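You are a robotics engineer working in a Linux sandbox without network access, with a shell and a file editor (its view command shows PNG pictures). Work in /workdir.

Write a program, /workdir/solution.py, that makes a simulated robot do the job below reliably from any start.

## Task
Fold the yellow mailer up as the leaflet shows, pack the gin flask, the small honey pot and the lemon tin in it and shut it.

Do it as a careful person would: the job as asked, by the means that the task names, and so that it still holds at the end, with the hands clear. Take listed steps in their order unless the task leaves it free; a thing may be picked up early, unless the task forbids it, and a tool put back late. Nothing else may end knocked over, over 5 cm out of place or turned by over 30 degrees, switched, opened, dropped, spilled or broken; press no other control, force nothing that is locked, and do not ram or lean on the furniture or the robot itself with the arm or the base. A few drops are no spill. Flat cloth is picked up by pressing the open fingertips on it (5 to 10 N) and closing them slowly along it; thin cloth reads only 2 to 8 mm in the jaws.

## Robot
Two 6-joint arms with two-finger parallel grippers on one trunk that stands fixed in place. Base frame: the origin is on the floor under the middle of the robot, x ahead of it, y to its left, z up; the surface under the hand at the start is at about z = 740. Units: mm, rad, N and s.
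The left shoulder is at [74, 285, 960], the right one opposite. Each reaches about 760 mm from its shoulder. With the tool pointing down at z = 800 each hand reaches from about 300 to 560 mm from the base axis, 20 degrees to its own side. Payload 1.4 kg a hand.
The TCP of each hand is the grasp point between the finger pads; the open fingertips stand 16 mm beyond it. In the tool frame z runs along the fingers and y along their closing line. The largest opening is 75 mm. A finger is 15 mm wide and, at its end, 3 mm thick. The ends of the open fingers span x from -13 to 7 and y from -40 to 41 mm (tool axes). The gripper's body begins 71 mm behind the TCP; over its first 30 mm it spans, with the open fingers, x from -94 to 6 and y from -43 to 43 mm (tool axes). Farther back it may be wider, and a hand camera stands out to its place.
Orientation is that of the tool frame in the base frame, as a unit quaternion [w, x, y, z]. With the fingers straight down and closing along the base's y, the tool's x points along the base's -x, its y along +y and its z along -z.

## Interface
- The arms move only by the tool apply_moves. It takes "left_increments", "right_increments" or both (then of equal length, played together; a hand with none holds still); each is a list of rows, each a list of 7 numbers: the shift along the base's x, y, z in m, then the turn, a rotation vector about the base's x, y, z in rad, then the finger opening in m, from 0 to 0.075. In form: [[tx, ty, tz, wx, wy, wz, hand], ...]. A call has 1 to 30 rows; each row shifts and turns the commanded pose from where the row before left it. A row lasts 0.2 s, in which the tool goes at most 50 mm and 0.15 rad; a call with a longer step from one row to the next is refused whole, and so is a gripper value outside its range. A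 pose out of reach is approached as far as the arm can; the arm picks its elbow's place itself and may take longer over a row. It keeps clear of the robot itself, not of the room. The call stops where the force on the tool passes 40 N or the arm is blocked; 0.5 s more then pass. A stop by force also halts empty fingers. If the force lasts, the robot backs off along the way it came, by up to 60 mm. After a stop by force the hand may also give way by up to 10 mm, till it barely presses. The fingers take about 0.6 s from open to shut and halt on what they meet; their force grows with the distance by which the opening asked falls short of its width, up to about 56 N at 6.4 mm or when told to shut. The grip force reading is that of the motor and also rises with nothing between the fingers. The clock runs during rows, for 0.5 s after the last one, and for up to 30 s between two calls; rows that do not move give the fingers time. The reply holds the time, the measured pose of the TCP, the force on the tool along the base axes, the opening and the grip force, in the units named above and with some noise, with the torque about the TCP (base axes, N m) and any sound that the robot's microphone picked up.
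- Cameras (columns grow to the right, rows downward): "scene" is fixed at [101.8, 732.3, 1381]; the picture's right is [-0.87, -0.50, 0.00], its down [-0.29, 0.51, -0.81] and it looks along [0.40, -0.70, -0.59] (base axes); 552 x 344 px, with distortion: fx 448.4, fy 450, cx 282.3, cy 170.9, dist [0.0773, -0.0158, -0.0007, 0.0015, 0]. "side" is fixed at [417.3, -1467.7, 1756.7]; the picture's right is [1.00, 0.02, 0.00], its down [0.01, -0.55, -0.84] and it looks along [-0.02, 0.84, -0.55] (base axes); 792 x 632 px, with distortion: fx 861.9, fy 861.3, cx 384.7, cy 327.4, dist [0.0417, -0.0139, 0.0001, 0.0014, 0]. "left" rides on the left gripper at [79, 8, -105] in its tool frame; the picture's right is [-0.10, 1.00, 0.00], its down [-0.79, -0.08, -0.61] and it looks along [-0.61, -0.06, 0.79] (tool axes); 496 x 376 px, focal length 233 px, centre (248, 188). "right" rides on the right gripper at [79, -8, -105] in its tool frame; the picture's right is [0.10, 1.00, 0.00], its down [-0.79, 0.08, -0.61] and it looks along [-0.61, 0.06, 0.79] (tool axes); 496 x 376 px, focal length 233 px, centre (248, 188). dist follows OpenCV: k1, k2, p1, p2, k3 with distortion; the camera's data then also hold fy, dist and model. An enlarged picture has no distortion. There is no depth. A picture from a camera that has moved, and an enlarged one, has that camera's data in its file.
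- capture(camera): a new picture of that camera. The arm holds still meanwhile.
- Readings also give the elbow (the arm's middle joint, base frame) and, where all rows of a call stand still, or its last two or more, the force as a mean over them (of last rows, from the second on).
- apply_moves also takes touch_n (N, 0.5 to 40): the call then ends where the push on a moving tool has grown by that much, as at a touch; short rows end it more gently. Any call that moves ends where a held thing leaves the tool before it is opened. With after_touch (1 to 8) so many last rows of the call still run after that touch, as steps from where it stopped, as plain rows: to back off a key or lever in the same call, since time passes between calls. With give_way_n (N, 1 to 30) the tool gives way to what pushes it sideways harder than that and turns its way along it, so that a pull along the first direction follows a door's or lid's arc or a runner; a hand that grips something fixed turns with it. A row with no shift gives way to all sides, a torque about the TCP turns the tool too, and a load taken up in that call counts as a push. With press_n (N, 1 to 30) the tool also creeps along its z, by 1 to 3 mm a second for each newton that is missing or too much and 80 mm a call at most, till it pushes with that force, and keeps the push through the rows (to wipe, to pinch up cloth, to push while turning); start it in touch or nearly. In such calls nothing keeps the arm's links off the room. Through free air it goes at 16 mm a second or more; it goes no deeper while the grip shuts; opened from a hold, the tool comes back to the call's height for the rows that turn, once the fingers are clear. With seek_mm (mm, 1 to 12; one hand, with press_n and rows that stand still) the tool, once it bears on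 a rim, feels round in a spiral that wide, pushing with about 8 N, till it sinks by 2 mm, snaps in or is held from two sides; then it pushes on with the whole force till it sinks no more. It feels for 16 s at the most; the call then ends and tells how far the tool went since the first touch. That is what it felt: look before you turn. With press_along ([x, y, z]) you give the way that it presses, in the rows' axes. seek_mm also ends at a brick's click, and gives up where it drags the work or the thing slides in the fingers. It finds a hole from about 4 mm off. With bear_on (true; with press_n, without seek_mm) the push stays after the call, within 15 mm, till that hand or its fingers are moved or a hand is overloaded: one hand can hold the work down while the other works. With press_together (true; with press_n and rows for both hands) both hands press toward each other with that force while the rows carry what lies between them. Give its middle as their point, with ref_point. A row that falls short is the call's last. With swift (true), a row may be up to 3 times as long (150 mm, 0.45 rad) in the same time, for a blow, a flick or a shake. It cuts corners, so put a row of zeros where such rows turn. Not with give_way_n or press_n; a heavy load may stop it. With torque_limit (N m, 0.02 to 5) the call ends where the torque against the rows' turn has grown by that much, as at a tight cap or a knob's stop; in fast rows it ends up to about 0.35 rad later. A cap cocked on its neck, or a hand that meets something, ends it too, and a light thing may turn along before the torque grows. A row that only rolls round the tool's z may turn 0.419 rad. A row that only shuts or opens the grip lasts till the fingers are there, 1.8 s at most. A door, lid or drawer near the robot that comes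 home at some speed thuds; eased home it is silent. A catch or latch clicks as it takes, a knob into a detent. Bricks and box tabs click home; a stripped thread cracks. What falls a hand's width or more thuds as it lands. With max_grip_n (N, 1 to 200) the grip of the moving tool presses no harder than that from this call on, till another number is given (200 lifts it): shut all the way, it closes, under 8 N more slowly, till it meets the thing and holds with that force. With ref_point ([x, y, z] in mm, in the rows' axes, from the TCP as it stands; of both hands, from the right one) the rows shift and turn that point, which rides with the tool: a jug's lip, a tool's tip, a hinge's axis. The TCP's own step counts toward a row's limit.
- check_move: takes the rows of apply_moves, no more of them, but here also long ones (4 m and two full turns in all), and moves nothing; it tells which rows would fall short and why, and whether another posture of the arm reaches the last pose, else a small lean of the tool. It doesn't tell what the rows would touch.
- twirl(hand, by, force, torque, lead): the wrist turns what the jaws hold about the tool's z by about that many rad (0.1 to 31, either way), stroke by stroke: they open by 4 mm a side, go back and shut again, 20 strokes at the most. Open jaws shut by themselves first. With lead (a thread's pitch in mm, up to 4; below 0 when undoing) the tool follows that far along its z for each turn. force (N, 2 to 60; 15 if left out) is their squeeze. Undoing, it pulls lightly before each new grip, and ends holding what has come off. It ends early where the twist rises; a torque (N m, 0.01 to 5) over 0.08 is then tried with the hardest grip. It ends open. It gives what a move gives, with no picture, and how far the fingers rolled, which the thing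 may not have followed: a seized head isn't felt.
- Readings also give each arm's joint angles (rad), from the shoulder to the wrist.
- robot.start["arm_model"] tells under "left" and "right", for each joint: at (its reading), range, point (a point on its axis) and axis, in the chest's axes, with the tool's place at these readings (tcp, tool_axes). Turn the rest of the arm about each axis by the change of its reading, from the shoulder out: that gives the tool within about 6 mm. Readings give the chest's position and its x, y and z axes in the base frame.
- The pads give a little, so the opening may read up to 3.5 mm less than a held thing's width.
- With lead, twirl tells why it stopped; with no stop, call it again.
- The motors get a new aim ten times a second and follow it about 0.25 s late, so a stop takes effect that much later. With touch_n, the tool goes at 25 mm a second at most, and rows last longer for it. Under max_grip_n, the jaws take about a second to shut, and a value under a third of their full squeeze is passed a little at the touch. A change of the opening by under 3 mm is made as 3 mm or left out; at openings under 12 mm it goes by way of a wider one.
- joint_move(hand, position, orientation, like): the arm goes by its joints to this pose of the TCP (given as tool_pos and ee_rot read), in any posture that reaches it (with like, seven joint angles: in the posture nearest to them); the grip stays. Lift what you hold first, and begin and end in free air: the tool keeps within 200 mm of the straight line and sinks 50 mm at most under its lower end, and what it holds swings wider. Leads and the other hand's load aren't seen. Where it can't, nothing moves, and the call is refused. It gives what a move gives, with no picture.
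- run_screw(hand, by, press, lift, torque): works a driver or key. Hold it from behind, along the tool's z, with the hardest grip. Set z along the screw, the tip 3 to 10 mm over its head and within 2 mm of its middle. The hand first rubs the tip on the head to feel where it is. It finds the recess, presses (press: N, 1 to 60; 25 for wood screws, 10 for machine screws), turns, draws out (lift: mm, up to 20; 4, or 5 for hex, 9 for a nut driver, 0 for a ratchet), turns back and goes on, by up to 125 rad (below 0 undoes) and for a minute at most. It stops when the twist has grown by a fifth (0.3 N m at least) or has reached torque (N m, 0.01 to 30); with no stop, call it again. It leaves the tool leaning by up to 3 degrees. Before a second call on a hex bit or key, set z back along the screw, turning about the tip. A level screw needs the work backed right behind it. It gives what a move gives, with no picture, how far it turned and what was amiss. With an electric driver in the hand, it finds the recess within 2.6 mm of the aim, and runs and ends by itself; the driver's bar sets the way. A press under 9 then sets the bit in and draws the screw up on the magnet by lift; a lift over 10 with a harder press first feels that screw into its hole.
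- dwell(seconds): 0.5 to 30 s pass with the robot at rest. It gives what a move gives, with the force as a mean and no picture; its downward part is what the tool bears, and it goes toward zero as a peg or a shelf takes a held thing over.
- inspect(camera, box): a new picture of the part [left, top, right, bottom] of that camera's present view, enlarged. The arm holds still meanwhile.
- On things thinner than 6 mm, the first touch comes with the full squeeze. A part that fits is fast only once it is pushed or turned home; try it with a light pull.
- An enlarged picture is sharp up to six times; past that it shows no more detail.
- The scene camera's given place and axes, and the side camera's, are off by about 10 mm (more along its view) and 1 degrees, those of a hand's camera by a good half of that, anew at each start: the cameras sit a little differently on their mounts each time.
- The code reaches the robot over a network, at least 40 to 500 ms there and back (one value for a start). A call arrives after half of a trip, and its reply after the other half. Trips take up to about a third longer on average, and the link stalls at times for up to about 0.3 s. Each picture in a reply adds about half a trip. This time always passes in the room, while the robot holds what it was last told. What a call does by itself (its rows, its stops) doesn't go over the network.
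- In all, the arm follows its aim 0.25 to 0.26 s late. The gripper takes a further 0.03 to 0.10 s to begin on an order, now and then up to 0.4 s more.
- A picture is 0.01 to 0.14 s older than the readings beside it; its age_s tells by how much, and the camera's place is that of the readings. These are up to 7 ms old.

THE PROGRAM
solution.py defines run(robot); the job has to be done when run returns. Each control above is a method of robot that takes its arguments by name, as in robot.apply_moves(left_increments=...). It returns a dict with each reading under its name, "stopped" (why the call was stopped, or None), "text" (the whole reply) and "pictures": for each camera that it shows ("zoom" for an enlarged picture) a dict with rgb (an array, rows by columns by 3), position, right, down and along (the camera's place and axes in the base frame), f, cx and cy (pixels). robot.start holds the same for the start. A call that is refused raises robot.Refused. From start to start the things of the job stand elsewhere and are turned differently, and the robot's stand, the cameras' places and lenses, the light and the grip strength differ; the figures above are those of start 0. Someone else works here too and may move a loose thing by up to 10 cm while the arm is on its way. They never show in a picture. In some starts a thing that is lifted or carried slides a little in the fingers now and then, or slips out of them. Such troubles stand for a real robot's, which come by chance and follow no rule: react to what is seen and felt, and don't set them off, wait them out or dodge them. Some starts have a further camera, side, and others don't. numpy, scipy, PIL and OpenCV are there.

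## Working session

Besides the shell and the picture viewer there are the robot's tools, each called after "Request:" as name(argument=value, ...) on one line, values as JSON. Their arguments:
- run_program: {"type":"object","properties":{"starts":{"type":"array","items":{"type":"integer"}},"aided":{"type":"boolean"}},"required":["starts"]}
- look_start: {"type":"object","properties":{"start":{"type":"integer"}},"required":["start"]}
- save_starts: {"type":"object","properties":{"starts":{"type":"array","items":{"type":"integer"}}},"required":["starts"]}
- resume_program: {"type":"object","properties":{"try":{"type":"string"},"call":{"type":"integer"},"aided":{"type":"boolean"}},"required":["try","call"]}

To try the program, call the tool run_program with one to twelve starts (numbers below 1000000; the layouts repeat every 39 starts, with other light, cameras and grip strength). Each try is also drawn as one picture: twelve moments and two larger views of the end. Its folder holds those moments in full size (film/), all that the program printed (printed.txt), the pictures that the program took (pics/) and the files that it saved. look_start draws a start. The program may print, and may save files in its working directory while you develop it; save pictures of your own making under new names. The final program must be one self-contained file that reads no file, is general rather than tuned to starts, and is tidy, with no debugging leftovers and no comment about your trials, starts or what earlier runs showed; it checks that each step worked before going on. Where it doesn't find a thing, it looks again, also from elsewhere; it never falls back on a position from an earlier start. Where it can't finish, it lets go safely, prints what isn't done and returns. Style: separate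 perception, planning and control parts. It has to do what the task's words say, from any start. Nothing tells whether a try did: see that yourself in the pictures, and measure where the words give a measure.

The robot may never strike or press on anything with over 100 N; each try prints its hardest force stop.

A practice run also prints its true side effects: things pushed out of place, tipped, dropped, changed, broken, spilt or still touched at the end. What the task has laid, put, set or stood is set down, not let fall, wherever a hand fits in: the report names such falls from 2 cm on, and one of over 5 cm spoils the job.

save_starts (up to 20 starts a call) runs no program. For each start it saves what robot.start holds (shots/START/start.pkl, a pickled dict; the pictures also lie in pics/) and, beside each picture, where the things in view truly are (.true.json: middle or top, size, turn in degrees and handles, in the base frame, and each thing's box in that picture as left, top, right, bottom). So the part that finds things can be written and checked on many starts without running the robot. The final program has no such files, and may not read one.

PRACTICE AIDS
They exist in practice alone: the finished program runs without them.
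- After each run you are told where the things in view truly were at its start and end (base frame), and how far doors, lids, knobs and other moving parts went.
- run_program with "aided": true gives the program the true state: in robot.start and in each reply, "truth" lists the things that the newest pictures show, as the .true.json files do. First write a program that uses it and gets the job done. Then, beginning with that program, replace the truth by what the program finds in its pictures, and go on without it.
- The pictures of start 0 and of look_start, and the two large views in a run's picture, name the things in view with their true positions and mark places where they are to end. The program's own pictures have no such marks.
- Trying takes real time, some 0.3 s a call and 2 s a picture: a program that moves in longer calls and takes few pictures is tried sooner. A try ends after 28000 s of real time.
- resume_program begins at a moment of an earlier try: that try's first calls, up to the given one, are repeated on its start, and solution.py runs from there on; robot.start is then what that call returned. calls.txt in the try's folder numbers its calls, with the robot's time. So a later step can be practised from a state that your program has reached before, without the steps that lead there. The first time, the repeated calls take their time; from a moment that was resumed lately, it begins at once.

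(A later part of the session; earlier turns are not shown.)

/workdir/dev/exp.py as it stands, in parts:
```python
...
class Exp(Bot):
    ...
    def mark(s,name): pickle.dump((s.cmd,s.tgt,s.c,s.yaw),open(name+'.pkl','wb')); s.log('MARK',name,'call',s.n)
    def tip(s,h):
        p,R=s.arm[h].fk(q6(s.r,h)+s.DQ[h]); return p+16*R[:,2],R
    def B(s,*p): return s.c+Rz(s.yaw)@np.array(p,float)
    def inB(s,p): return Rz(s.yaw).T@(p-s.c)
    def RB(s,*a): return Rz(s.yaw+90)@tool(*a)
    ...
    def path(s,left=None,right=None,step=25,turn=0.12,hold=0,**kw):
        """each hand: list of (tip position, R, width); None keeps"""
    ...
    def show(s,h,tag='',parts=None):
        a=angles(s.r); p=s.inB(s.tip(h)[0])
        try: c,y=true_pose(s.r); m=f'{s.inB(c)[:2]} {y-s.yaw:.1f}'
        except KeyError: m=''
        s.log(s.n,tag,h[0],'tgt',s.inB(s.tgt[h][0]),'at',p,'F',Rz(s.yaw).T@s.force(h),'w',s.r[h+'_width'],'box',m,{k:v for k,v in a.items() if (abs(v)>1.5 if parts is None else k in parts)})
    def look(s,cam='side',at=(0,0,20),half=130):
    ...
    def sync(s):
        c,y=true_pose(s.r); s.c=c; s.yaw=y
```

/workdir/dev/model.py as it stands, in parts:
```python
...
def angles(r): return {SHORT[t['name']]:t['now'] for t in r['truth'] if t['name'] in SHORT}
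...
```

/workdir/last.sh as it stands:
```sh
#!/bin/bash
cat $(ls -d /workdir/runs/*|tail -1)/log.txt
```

View /workdir/v/b.png

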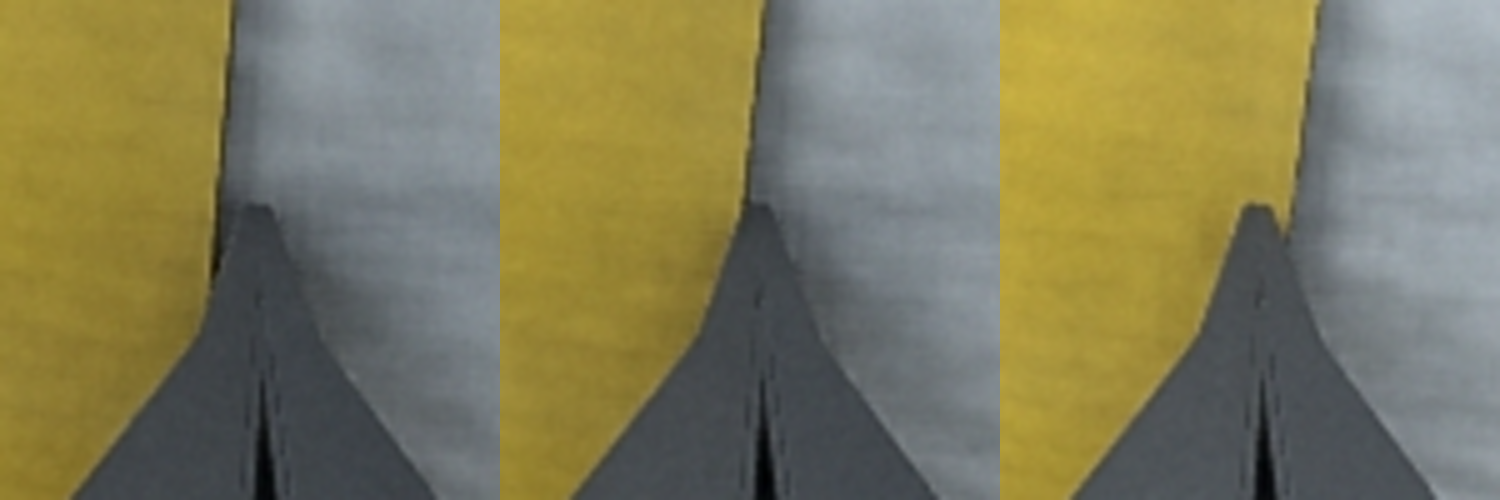

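```bash
cd /workdir; cat > solution.py <<'E'
import sys; sys.path.insert(0,'/workdir/dev')
from exp import *
def run(robot):
    e=Exp(robot); B=e.B
    RL=e.RB(-90,30,0)
    e.path(left=(B(-150,5,160),RL,75),right=(B(150,-117,160),e.RB(90,0,0),0))
    e.path(left=(B(-45,5,40),RL,75),right=(B(50,-117,40),),hold=2)
    e.path(left=(B(-45,5,-35),),step=8); e.show('left'); e.mark('held')
    for tilt,w in ((30,30),(15,30),(0,0),(30,0)):
        RR=e.RB(90,0,-tilt); y=RR[:,1]*np.sign(RR[2,1]); off=y*(w/2+1.5 if w else 0)
        P=lambda *p:B(*p)+off
        e.log('tilt',tilt,w,e.inB(e.c+off))
        e.path(right=(P(40,-119,25),RR,w),hold=2)
        e.path(right=(P(40,-119,-3),),step=6); e.show('right')
        for yy in (-110,-95):
            e.path(right=(P(40,yy,-2),),step=4); e.show('right')
        for z in (3,7,11,15,20):
            e.path(right=(P(40,-95,z),),step=4); e.show('right',z,['front'])
        e.look('right')
        e.path(right=(P(40,-125,25),),step=8); e.show('right','back',['front'])
        if angles(e.r)['front']>5: break
        e.sync()
    e.mark('end')
E
```

```text
(no output)
```

Request:
run_program(starts=[0], aided=true)

```text
start 0: the program crashed; ended at 37 s after 29 calls; force stops 0; side effects: kit box is still touched; picture: runs/012_start0/film.png
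truly, at the start (base frame, mm): yellow mailer middle [398.0, -63.0, 741.0], turned -98.0 degrees; gin flask middle [425.0, 259.0, 751.0], turned 180.0 degrees; yellow mailer inside top [402.0, -63.0, 743.0], turned -98.0 degrees; small honey pot middle [303.0, -439.0, 756.0], turned 156.0 degrees; lemon tin middle [421.0, -387.0, 749.0], turned 136.0 degrees; yellow mailer left front ear middle [334.0, 62.0, 741.0], turned to -0.0 degrees (shut 90.0, open 0.0); yellow mailer front wall middle [317.0, -50.0, 741.0], turned to 0.0 degrees (shut 90.0, open 0.0); yellow mailer left outer wall middle [416.0, 59.0, 741.0], turned to -0.0 degrees (shut 90.0, open 0.0); yellow mailer left wall top middle [421.0, 91.0, 741.0], turned to 0.0 degrees (shut 90.0, open 0.0); yellow mailer right inner wall middle [371.0, -247.0, 741.0], turned to 0.0 degrees (shut 90.0, open 0.0); yellow mailer right wall top middle [376.0, -216.0, 741.0], turned to 0.0 degrees (shut 90.0, open 0.0); yellow mailer right front ear middle [301.0, -163.0, 741.0], turned to -0.0 degrees (shut 90.0, open 0.0); yellow mailer right outer wall middle [381.0, -184.0, 741.0], turned to -0.0 degrees (shut 90.0, open 0.0); yellow mailer left inner wall middle [426.0, 122.0, 741.0], turned to 0.0 degrees (shut 90.0, open 0.0); yellow mailer left back ear middle [496.0, 38.0, 741.0], turned to 0.0 degrees (shut 90.0, open 0.0); yellow mailer right back ear middle [463.0, -187.0, 741.0], turned to 0.0 degrees (shut 90.0, open 0.0)
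truly, at the end (base frame, mm): yellow mailer middle [406.0, -66.0, 741.0], turned -96.0 degrees; gin flask middle [425.0, 259.0, 751.0], turned 180.0 degrees; yellow mailer inside top [410.0, -66.0, 743.0], turned -96.0 degrees; small honey pot middle [303.0, -439.0, 756.0], turned 156.0 degrees; lemon tin middle [421.0, -387.0, 749.0], turned 136.0 degrees; yellow mailer front wall middle [323.0, -58.0, 742.0], turned to 1.0 degrees (shut 90.0, open 0.0); yellow mailer left outer wall middle [417.0, 56.0, 742.0], turned to 0.0 degrees (shut 90.0, open 0.0); yellow mailer right front ear middle [313.0, -171.0, 742.0], turned to 0.0 degrees (shut 90.0, open 0.0); yellow mailer back wall middle [488.0, -74.0, 742.0], turned to -0.0 degrees (shut 90.0, open 0.0); yellow mailer left back ear middle [498.0, 39.0, 742.0], turned to 0.0 degrees (shut 90.0, open 0.0); yellow mailer left wall top middle [421.0, 88.0, 742.0], turned to -0.0 degrees (shut 90.0, open 0.0); yellow mailer left front ear middle [335.0, 55.0, 742.0], turned to 0.0 degrees (shut 90.0, open 0.0); yellow mailer left inner wall middle [424.0, 120.0, 742.0], turned to -0.0 degrees (shut 90.0, open 0.0); yellow mailer right outer wall middle [394.0, -188.0, 742.0], turned to 0.0 degrees (shut 90.0, open 0.0); yellow mailer lid middle [569.0, -82.0, 742.0], turned to -0.0 degrees (shut 90.0, open 0.0); yellow mailer right wall top middle [391.0, -220.0, 742.0], turned to -0.0 degrees (shut 90.0, open 0.0)
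truly, parts that move: yellow mailer left front ear turns from 90 (shut) to 0 (open) degrees: -0 at the start, -0 to -0 on the way, 0 at the end; yellow mailer front wall turns from 90 (shut) to 0 (open) degrees: 0 at the start, 0 to 1 on the way, 1 at the end; yellow mailer left outer wall turns from 90 (shut) to 0 (open) degrees: -0 at the start, -0 to -0 on the way, 0 at the end; yellow mailer left wall top turns from 90 (shut) to 0 (open) degrees: 0 at the start, 0 to 0 on the way, -0 at the end; yellow mailer right inner wall turns from 90 (shut) to 0 (open) degrees: 0 at the start, 0 to 0 on the way, 0 at the end; yellow mailer right wall top turns from 90 (shut) to 0 (open) degrees: 0 at the start, 0 to 0 on the way, -0 at the end; yellow mailer right front ear turns from 90 (shut) to 0 (open) degrees: -0 at the start, -0 to -0 on the way, 0 at the end; yellow mailer right outer wall turns from 90 (shut) to 0 (open) degrees: -0 at the start, -0 to 0.1 on the way, 0 at the end
Traceback (most recent call last):
  File "solution.py", line 16, in run
    e.path(right=(P(40,yy,-2),),step=4); e.show('right')
    ~~~~~~^^^^^^^^^^^^^^^^^^^^^^^^^^^^^
  File "/workdir/dev/exp.py", line 50, in path
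    s.look('scene'); raise RuntimeError('stopped')
                     ^^^^^^^^^^^^^^^^^^^^^^^^^^^^^
RuntimeError: stopped
```

```bash
/workdir/last.sh
```

```text
GAP 5
3  l tgt [-45.   5. -35.] at [-43.3   8.5   0.7] F [-5.9 -5.1 15.5] w 75.0 box [ 0.4 -0.2] 0.2 {}
MARK held call 3
tilt 30 30 [ 0.  14.3  8.2]
5  r tgt [  40.  -104.7    5.2] at [  37.4 -104.6    9.3] F [ 0.  -0.3  4.2] w 29.9 box [0.3 0.8] 0.2 {}
6  r tgt [ 40.  -95.7   6.2] at [ 38.9 -98.7   9.3] F [ 4.1 -4.   4.3] w 29.9 box [0.3 0.8] 0.2 {}
7  r tgt [ 40.  -80.7   6.2] at [ 40.6 -88.8   8.7] F [ 3.5 -6.   3.7] w 30.1 box [1.6 6. ] 2.2 {}
8 3 r tgt [ 40.  -80.7  11.2] at [ 41.6 -88.    9.2] F [ 0.2 -4.7  1. ] w 30.1 box [1.6 6. ] 2.3 {'front': 0.1}
9 7 r tgt [ 40.  -80.7  15.2] at [ 44.4 -87.8   9. ] F [-0.7 -2.9 -2.3] w 30.1 box [1.4 7. ] 2.3 {'front': 0.0}
10 11 r tgt [ 40.  -80.7  19.2] at [ 44.6 -87.6  10.3] F [ 0.8 -2.  -4.6] w 30.1 box [1.4 7. ] 2.3 {'front': 0.2}
11 15 r tgt [ 40.  -80.7  23.2] at [ 41.7 -85.3  16. ] F [ 1.   0.  -1.9] w 29.9 box [1.4 7. ] 2.3 {'front': 0.2}
12 20 r tgt [ 40.  -80.7  28.2] at [ 41.8 -84.9  21.2] F [ 1.1 -0.8 -2.3] w 29.9 box [1.4 7. ] 2.3 {'front': 0.2}
14 back r tgt [  40.  -110.7   33.2] at [  38.5 -109.6   29.8] F [-3.1  1.8 -2.2] w 29.9 box [1.4 7. ] 2.3 {'front': 0.2}
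tilt 15 30 [-0.  15.9  4.3]
16  r tgt [  40.  -103.1    1.3] at [  37.8 -102.2    5.9] F [ 0.3 -0.4  1.3] w 29.9 box [0. 0.] 0.0 {}
17  r tgt [ 40.  -94.1   2.3] at [ 40.6 -98.4   4. ] F [ 4.  -3.7 -0.2] w 29.9 box [0. 0.] 0.0 {}
18  r tgt [ 40.  -79.1   2.3] at [ 41.4 -95.    3.6] F [ 2.2 -5.5  4.9] w 30.4 box [0. 0.] 0.1 {}
19 3 r tgt [ 40.  -79.1   7.3] at [ 41.2 -95.    3.6] F [ 2.5 -5.2  1.2] w 30.1 box [0. 0.] 0.1 {'front': 0.1}
20 7 r tgt [ 40.  -79.1  11.3] at [ 42.4 -93.8   3.9] F [ 0.7 -4.7 -0.5] w 30.1 box [0. 0.] 0.1 {'front': 0.2}
21 11 r tgt [ 40.  -79.1  15.3] at [ 42.7 -94.    4.7] F [-1.1 -3.4 -3.2] w 30.1 box [1.  0.1] 0.1 {'front': 1.0}
22 15 r tgt [ 40.  -79.1  19.3] at [ 43.3 -85.7  12.9] F [-0.8 -0.5 -2.4] w 29.9 box [1.  0.1] 0.1 {'front': 1.0}
23 20 r tgt [ 40.  -79.1  24.3] at [ 41.6 -83.8  18.3] F [-0.4 -0.1 -2.2] w 29.9 box [1.  0.1] 0.1 {'front': 1.0}
25 back r tgt [  40.  -109.1   29.3] at [  38.9 -108.3   26.6] F [-3.4  3.1 -2.2] w 29.9 box [0.9 1.1] 0.1 {'front': 1.0}
tilt 0 0 [0. 0. 0.]
27  r tgt [  40. -119.   -3.] at [  38.2 -116.4    0.8] F [-1.2 -0.6  1.9] w 0.0 box [0. 0.] 0.0 {}
TEXT ['right hand out of reach, approached as far as the arm can: row 2 (row 2: the arm would meet the other arm; short by 3.0 mm and 0.0 rad)']
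```

```bash
cd /workdir; cat > solution.py <<'E'
import sys; sys.path.insert(0,'/workdir/dev')
from exp import *
def run(robot):
    e=Exp(robot); B=e.B
    e.path(left=(B(-300,-50,200),DOWN,0),right=(B(40,-79,100),e.RB(90,0,0),75))
    e.path(right=(B(40,-79,20),e.RB(90,0,2),75),hold=2); e.show('right')
    e.path(right=(B(40,-79,-20),),step=8); e.show('right'); e.look('right')
    e.path(right=(None,None,0),hold=6,max_grip_n=8); e.show('right'); e.log(e.r['right_gripper_force']); e.look('right')
    e.mark('held')
    w=e.r['right_width']; A=e.inB(e.tip('right')[0])[1]+w/2
    for t in (3,6,10,15,20,25,30,35):
        R=e.RB(90,0,t); w=e.r['right_width']; y=R[:,1]*np.sign(R[2,1])
        e.path(right=(B(40,A,-20)+y*w/2,R,0),turn=0.04); e.show('right',t); e.log('   ',e.r['right_gripper_force'],e.r['right_wrist_torque'],np.degrees(e.tip('right')[1][2,1]))
        if t in(15,35): e.look('right')
    e.look('side',(40,-80,20),80)
    e.path(right=(None,None,75),hold=4); e.show('right','open')
    e.path(right=(),hold=10); e.show('right','wait')
    e.mark('end')
E
```

```text
(no output)
```

Request:
run_program(starts=[0], aided=true)

```text
start 0: the program ran to its end; ended at 29 s after 19 calls; force stops 0; side effects: kit box front is still touched; picture: runs/013_start0/film.png
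truly, at the start (base frame, mm): yellow mailer middle [398.0, -63.0, 741.0], turned -98.0 degrees; gin flask middle [425.0, 259.0, 751.0], turned 180.0 degrees; yellow mailer inside top [402.0, -63.0, 743.0], turned -98.0 degrees; small honey pot middle [303.0, -439.0, 756.0], turned 156.0 degrees; lemon tin middle [421.0, -387.0, 749.0], turned 136.0 degrees; yellow mailer left front ear middle [334.0, 62.0, 741.0], turned to -0.0 degrees (shut 90.0, open 0.0); yellow mailer front wall middle [317.0, -50.0, 741.0], turned to 0.0 degrees (shut 90.0, open 0.0); yellow mailer left outer wall middle [416.0, 59.0, 741.0], turned to -0.0 degrees (shut 90.0, open 0.0); yellow mailer left wall top middle [421.0, 91.0, 741.0], turned to 0.0 degrees (shut 90.0, open 0.0); yellow mailer right inner wall middle [371.0, -247.0, 741.0], turned to 0.0 degrees (shut 90.0, open 0.0); yellow mailer right wall top middle [376.0, -216.0, 741.0], turned to 0.0 degrees (shut 90.0, open 0.0); yellow mailer right front ear middle [301.0, -163.0, 741.0], turned to -0.0 degrees (shut 90.0, open 0.0); yellow mailer right outer wall middle [381.0, -184.0, 741.0], turned to -0.0 degrees (shut 90.0, open 0.0); yellow mailer left inner wall middle [426.0, 122.0, 741.0], turned to 0.0 degrees (shut 90.0, open 0.0); yellow mailer left back ear middle [496.0, 38.0, 741.0], turned to 0.0 degrees (shut 90.0, open 0.0); yellow mailer right back ear middle [463.0, -187.0, 741.0], turned to 0.0 degrees (shut 90.0, open 0.0)
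truly, at the end (base frame, mm): yellow mailer middle [399.0, -62.0, 742.0], turned -98.0 degrees; gin flask middle [425.0, 259.0, 751.0], turned 180.0 degrees; yellow mailer inside top [403.0, -63.0, 743.0], turned -98.0 degrees; small honey pot middle [303.0, -439.0, 756.0], turned 156.0 degrees; lemon tin middle [421.0, -387.0, 749.0], turned 136.0 degrees; yellow mailer front wall middle [317.0, -50.0, 741.0], turned to 0.0 degrees (shut 90.0, open 0.0); yellow mailer right front ear middle [301.0, -163.0, 742.0], turned to 0.2 degrees (shut 90.0, open 0.0); yellow mailer right outer wall middle [381.0, -183.0, 742.0], turned to 0.1 degrees (shut 90.0, open 0.0); yellow mailer left front ear middle [334.0, 62.0, 742.0], turned to 0.1 degrees (shut 90.0, open 0.0); yellow mailer right wall top middle [376.0, -215.0, 742.0], turned to -0.0 degrees (shut 90.0, open 0.0); yellow mailer back wall middle [481.0, -74.0, 742.0], turned to -0.0 degrees (shut 90.0, open 0.0); yellow mailer left outer wall middle [417.0, 59.0, 742.0], turned to 0.1 degrees (shut 90.0, open 0.0); yellow mailer right inner wall middle [371.0, -247.0, 742.0], turned to -0.0 degrees (shut 90.0, open 0.0); yellow mailer right back ear middle [463.0, -187.0, 742.0], turned to 0.0 degrees (shut 90.0, open 0.0); yellow mailer left wall top middle [421.0, 91.0, 742.0], turned to -0.0 degrees (shut 90.0, open 0.0); yellow mailer left back ear middle [496.0, 38.0, 742.0], turned to 0.0 degrees (shut 90.0, open 0.0)
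truly, parts that move: yellow mailer left front ear turns from 90 (shut) to 0 (open) degrees: -0 at the start, -0 to 0.1 on the way, 0.1 at the end; yellow mailer front wall turns from 90 (shut) to 0 (open) degrees: 0 at the start, 0 to 0 on the way, 0 at the end; yellow mailer left outer wall turns from 90 (shut) to 0 (open) degrees: -0 at the start, -0 to 0.1 on the way, 0.1 at the end; yellow mailer left wall top turns from 90 (shut) to 0 (open) degrees: 0 at the start, 0 to 0 on the way, -0 at the end; yellow mailer right inner wall turns from 90 (shut) to 0 (open) degrees: 0 at the start, 0 to 0 on the way, -0 at the end; yellow mailer right wall top turns from 90 (shut) to 0 (open) degrees: 0 at the start, 0 to 0 on the way, -0 at the end; yellow mailer right front ear turns from 90 (shut) to 0 (open) degrees: -0 at the start, -0 to 0.2 on the way, 0.2 at the end; yellow mailer right outer wall turns from 90 (shut) to 0 (open) degrees: -0 at the start, -0 to 0.1 on the way, 0.1 at the end
```

```bash
/workdir/last.sh
```

```text
2  r tgt [ 40. -79.  20.] at [ 37.5 -78.   23.9] F [-0.   0.8  1.8] w 75.0 box [ 0.4 -0.2] 0.2 {}
3  r tgt [ 40. -79. -20.] at [ 36.8 -77.9   1.7] F [ 2.1 -3.9 13.1] w 74.8 box [ 0.4 -0.2] 0.2 {}
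5  r tgt [ 40. -79. -20.] at [ 33.  -72.7   1.4] F [ 0.3 -0.5 12.2] w 0.0 box [-0.7  0.6] 0.1 {}
13.6
MARK held call 6
7 3 r tgt [ 40.  -72.7 -20. ] at [ 33.2 -72.    1.3] F [ 2.  -5.3 13.4] w 0.0 box [-0.7  0.6] 0.1 {}
    13.3 [0.0, -0.01, -0.05] 1.9286234815785819
8 6 r tgt [ 40.  -72.7 -20. ] at [ 33.3 -72.2   1.2] F [ 1.4 -3.3 12.2] w 0.0 box [-0.7  0.6] 0.1 {}
    13.0 [-0.01, 0.04, -0.02] 5.457120800331057
9 10 r tgt [ 40.  -72.7 -20. ] at [ 33.3 -72.3   1.6] F [ 3.7 -4.2 11.9] w 0.0 box [-0.7  0.6] 0.1 {}
    13.8 [0.08, 0.0, -0.08] 9.335936980652665
10 15 r tgt [ 40.  -72.7 -20. ] at [ 33.5 -72.8   1.3] F [ 2.4 -4.6 10.9] w 0.0 box [-0.7  0.6] 0.1 {}
    13.2 [0.0, 0.0, -0.04] 14.487745855736295
12 20 r tgt [ 40.  -72.7 -20. ] at [ 33.8 -73.    1.6] F [ 2.4 -4.3 10.2] w 0.0 box [-0.7  0.6] 0.1 {}
    12.9 [0.02, -0.02, 0.0] 19.394426731650697
13 25 r tgt [ 40.  -72.7 -20. ] at [ 33.5 -73.    2.3] F [-0.6 -1.8  9.2] w 0.0 box [-0.7  0.6] 0.1 {}
    13.5 [0.05, -0.04, -0.04] 24.063160951354703
14 30 r tgt [ 40.  -72.7 -20. ] at [ 33.8 -73.    3. ] F [ 2.2 -5.  10.5] w 0.0 box [-0.7  0.6] 0.1 {}
    13.9 [-0.03, -0.02, -0.02] 28.953577724004955
15 35 r tgt [ 40.  -72.7 -20. ] at [ 33.7 -73.1   3.8] F [ 1.9 -5.1  9.4] w 0.0 box [-0.7  0.6] 0.1 {}
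    13.3 [0.01, -0.03, -0.06] 33.16378629334906
18 open r tgt [ 40.  -72.7 -20. ] at [ 31.2 -98.6  27.7] F [-4.1  0.8 13.6] w 74.1 box [-0.7  0.6] 0.1 {}
19 wait r tgt [ 40.  -72.7 -20. ] at [ 31.2 -98.6  27.7] F [-4.4  0.8 13.2] w 74.1 box [-0.7  0.6] 0.1 {}
MARK end call 19
```

View /workdir/v/a.png

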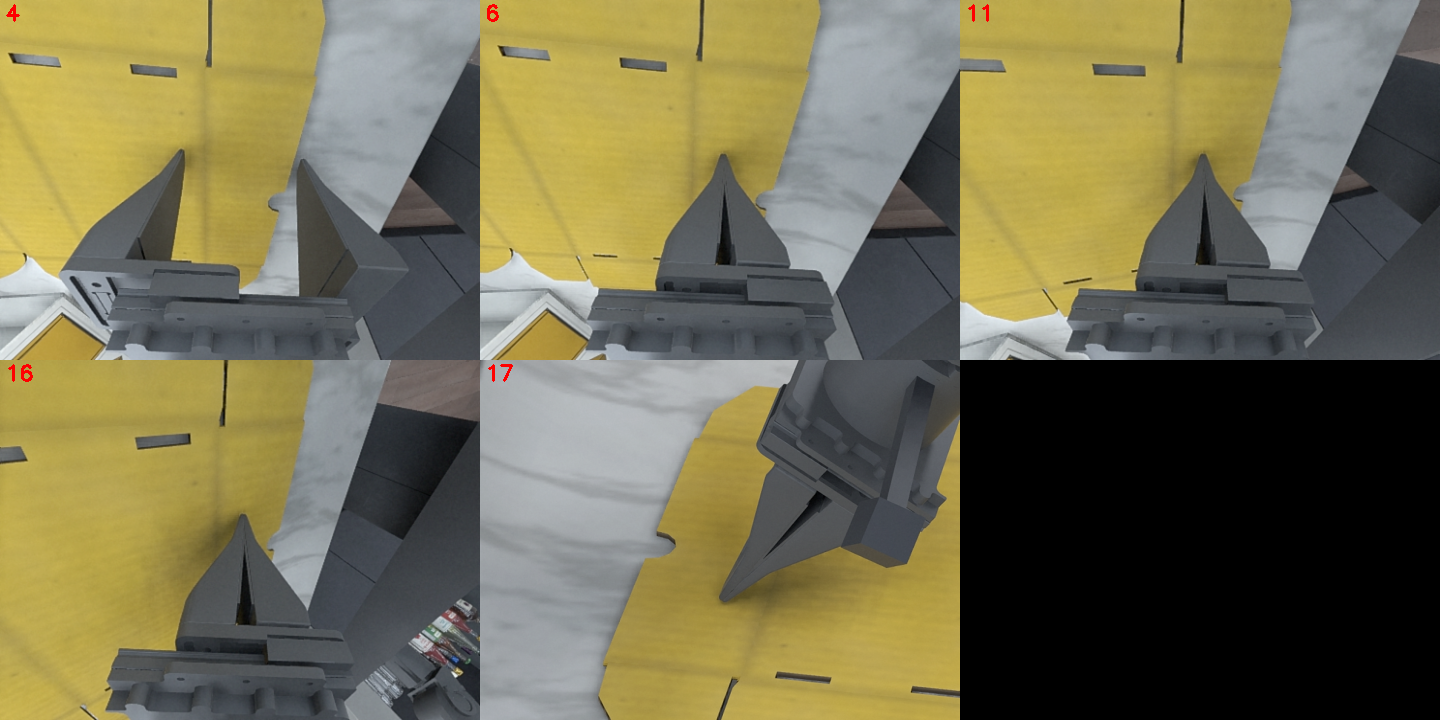

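```bash
cd /workdir; ls -la . dev runs; cat dev/base.py
```

```text
.:
total 44
drwxr-xr-x  8 agent agent 4096 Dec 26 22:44 .
drwxr-xr-x 22 root  root  4096 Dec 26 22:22 ..
drwxr-xr-x  3 agent agent 4096 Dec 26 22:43 dev
-rwxr-xr-x  1 agent agent   57 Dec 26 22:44 last.sh
drwxr-xr-x  2 agent agent 4096 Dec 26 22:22 pics
drwxr-xr-x 13 agent agent 4096 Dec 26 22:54 runs
drwxr-xr-x 41 agent agent 4096 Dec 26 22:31 shots
-rw-r--r--  1 agent agent 1028 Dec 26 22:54 solution.py
drwxr-xr-x  3 agent agent 4096 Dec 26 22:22 start0
drwxr-xr-x  2 agent agent 4096 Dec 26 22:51 v

dev:
total 36
drwxr-xr-x 3 agent agent 4096 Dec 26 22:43 .
drwxr-xr-x 8 agent agent 4096 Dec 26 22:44 ..
drwxr-xr-x 2 agent agent 4096 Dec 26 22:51 __pycache__
-rw-r--r-- 1 agent agent 5911 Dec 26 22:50 base.py
-rw-r--r-- 1 agent agent 4372 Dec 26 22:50 exp.py
-rw-r--r-- 1 agent agent 5483 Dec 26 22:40 model.py

runs:
total 52
drwxr-xr-x 13 agent agent 4096 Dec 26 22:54 .
drwxr-xr-x  8 agent agent 4096 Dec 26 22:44 ..
drwxr-xr-x  4 agent agent 4096 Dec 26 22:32 003_start0
drwxr-xr-x  4 agent agent 4096 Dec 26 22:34 004_start0
drwxr-xr-x  4 agent agent 4096 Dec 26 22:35 005_start0
drwxr-xr-x  4 agent agent 4096 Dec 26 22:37 006_start0
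drwxr-xr-x  4 agent agent 4096 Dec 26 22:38 007_start0
drwxr-xr-x  4 agent agent 4096 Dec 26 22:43 008_start0
drwxr-xr-x  4 agent agent 4096 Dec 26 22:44 009_start0
drwxr-xr-x  4 agent agent 4096 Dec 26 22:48 010_start0
drwxr-xr-x  4 agent agent 4096 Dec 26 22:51 011_start0
drwxr-xr-x  4 agent agent 4096 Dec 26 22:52 012_start0
drwxr-xr-x  4 agent agent 4096 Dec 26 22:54 013_start0
import numpy as np, cv2, pickle, time, os, json
from scipy.spatial.transform import Rotation as Rot
np.set_printoptions(precision=1,suppress=True,linewidth=200)
def unit(v): v=np.asarray(v,float); return v/np.linalg.norm(v)
def rv(v): return Rot.from_rotvec(v).as_matrix()
def Rz(d): return rv([0,0,np.radians(d)])
def quatR(q): return Rot.from_quat([q[1],q[2],q[3],q[0]]).as_matrix()
DOWN=np.diag([-1.,1,-1])
def frame(z,x):
    z=unit(z); x=np.asarray(x,float); x=unit(x-z*(x@z)); return np.column_stack([x,np.cross(z,x),z])
def proj(p,P):
    d=np.asarray(P,float)-p['position']; w=d@p['along']; x=d@p['right']/w; y=d@p['down']/w
    if 'dist' in p:
        k1,k2,p1,p2,k3=p['dist']; r2=x*x+y*y; f=1+k1*r2+k2*r2*r2
        x,y=x*f+2*p1*x*y+p2*(r2+2*x*x),y*f+p1*(r2+2*y*y)+2*p2*x*y
    return np.stack([x*p['f']+p['cx'],y*p.get('fy',p['f'])+p['cy']],-1)
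def loadpic(path):
    p=json.load(open(path[:-4]+'.json'))
    for k in ['position','right','down','along']: p[k]=np.array(p[k])
    p['rgb']=cv2.imread(path)[:,:,::-1].copy(); return p
class Bot:
    def __init__(s,robot):
        s.robot=robot; s.r=robot.start; s.f=open('log.txt','w')
        s.cmd={h:[s.pos(h),s.rot(h),s.r[h+'_width']] for h in ['left','right']}
        s.hist=[]; s.n=0
    def log(s,*a): print(*a,file=s.f,flush=True)
    def pos(s,h): return np.array(s.r[h+'_tool_pos'],float)
    def rot(s,h): return quatR(s.r[h+'_ee_rot'])
    def force(s,h): return np.array(s.r[h+'_contact_force'],float)
    def go(s,left=None,right=None,step=25,turn=0.12,n=1,**kw):
        tg={h:t for h,t in [('left',left),('right',right)] if t is not None}
        N=n; rows={}
        for h,t in tg.items():
            c=s.cmd[h]; t=tg[h]=[c[i] if i>=len(t) or t[i] is None else (np.array(t[i],float) if i<2 else t[i]) for i in range(3)]
            w=Rot.from_matrix(t[1]@c[1].T).as_rotvec(); d=t[0]-c[0]
            N=max(N,int(np.ceil(np.linalg.norm(d)/step)),int(np.ceil(np.linalg.norm(w)/turn))); rows[h]=(d,w,t[2])
        for k in range(0,N,30):
            m=min(30,N-k)
            s.r=s.robot.apply_moves(**{h+'_increments':[[*(d/N/1000),*(w/N),g/1000]]*m for h,(d,w,g) in rows.items()},**kw); s.n+=1
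            if s.r['stopped']: s.log('STOP',s.r['stopped']); break
        for h,t in tg.items():
            s.cmd[h]=t if not s.r['stopped'] else [s.pos(h),s.rot(h),t[2]]
        s.hist.append(({h:list(c) for h,c in s.cmd.items()},{k:v for k,v in s.r.items() if k not in('pictures','text')}))
        if 'click' in s.r['text'] or 'sound' in s.r['text']: s.log('SOUND',[l for l in s.r['text'].split('\n') if 'click' in l or 'sound' in l])
        return s.r
    def zoom(s,cam,P,half):
        p=s.robot.start['pictures'][cam] if cam in('scene','side') else None
        c=proj(p,P); h=half*p['f']/((np.array(P)-p['position'])@p['along']); a=p['rgb'].shape[1]/p['rgb'].shape[0]
        s.r={**s.r,**s.robot.inspect(camera=cam,box=[float(x) for x in(c[0]-h*a,c[1]-h,c[0]+h*a,c[1]+h)])}; s.n+=1
        return s.r['pictures']['zoom']
    def cap(s,cam):
        s.r={**s.r,**s.robot.capture(camera=cam)}; s.n+=1; return s.r['pictures'][cam]
    def save(s): pickle.dump(s.hist,open('hist.pkl','wb'))
class Arm:
    def __init__(s,m,chest=(0,0,960)):
        I=[0,1,3,4,5,6]; s.I=I
        s.at=np.array(m['at'])[I]; s.lim=np.array(m['range'])[I]; s.pt=np.array(m['point'])[I]+chest
        s.ax=np.array(m['axis'])[I]; s.ax/=np.linalg.norm(s.ax,axis=1)[:,None]
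        s.tcp=np.array(m['tcp'])+chest; u,_,v=np.linalg.svd(np.array(m['tool_axes']).T); s.R0=u@v
    def fk(s,q,full=False):
        R=np.eye(3); t=np.zeros(3); P=[];A=[]
        for i in range(6):
            P.append(R@s.pt[i]+t); A.append(R@s.ax[i])
            a=s.ax[i]; th=q[i]-s.at[i]; K=np.array([[0,-a[2],a[1]],[a[2],0,-a[0]],[-a[1],a[0],0]])
            r=np.eye(3)+np.sin(th)*K+(1-np.cos(th))*K@K
            t=t+R@(s.pt[i]-r@s.pt[i]); R=R@r
        p=R@s.tcp+t
        if full: return p,R@s.R0,np.array(P),np.array(A)
        return p,R@s.R0
    def jac(s,q):
        p,R,P,A=s.fk(q,True); return np.vstack([np.cross(A,p-P).T,A.T])
    def ik(s,p,R,q=None,it=40):
        q=s.at.copy() if q is None else np.array(q,float)
        for _ in range(it):
            p0,R0,P,A=s.fk(q,True); e=np.r_[(p-p0)/200,Rot.from_matrix(R@R0.T).as_rotvec()]
            if np.abs(e).max()<2e-4: break
            J=np.vstack([np.cross(A,p0-P).T/200,A.T])
            d=np.linalg.solve(J.T@J+1e-3*np.eye(6),J.T@e); d*=min(1,0.5/np.abs(d).max())
            q=np.clip(q+d,s.lim[:,0],s.lim[:,1])
        return q,np.abs(e).max()
def q6(r,h): return np.array(r[h+'_joint angles'])[[0,1,3,4,5,6]]
def tool(yaw=0,pitch=0,roll=0):
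    """yaw about z; pitch>0: fingers point away from the camera side (forward); roll>0: fingers point left"""
    return Rz(yaw)@rv([0,-np.radians(pitch),0])@rv([np.radians(roll),0,0])@DOWN
SPH=np.array([(0,1,0,0,10,6),(0,1,-8,3,-10,11),(0,1,-12,5,-35,15),(0,1,-45,8,-45,13),(0,1,-85,6,-55,12),(0,1,-5,10,-58,12),
    (0,2,-5,28,-72,15),(0,2,-84,30,-72,15),(0,2,-44,28,-72,15),
    (0,0,-44,0,-100,30),(0,0,-44,0,-135,31),(0,0,-44,0,-170,32),(0,0,87,0,-116,18),(0,0,45,0,-116,8),(0,0,10,0,-116,8),(0,0,-85,0,-95,14),
    (1,0,70,0,-76,34),(1,0,35,0,-72,30),(1,0,65,0,-45,32),(1,0,-4,0,-3,47),(1,2,9,8,0,42),
    (2,0,-45,0,20,45),(2,0,-100,0,35,42),(2,0,-160,0,40,42)],float)
_m=SPH[SPH[:,1]>0].copy(); _m[:,3]*=-1; SPG=np.r_[SPH[:,1]==1,-1.*(_m[:,1]==1)]; SPH=np.vstack([SPH,_m])
def spheres(arm,h,q,g):
    p,R,P,Ax=arm.fk(q,True); head=(1 if h=='left' else -1)*Ax[4]; pitch=Ax[3]; f=unit(P[3]-P[2])
    O=np.array([p,P[3],P[3]]); M=np.array([R,np.column_stack([head,pitch,np.cross(head,pitch)]),np.column_stack([f,pitch,np.cross(f,pitch)])])
    loc=SPH[:,2:5].copy(); loc[:,1]+=SPG*g/2; i=SPH[:,0].astype(int)
    return O[i]+np.einsum('sij,sj->si',M[i],loc)
def gap(a,b): return (np.linalg.norm(a[:,None]-b[None],axis=2)-SPH[:,5][:,None]-SPH[:,5]).min()
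```

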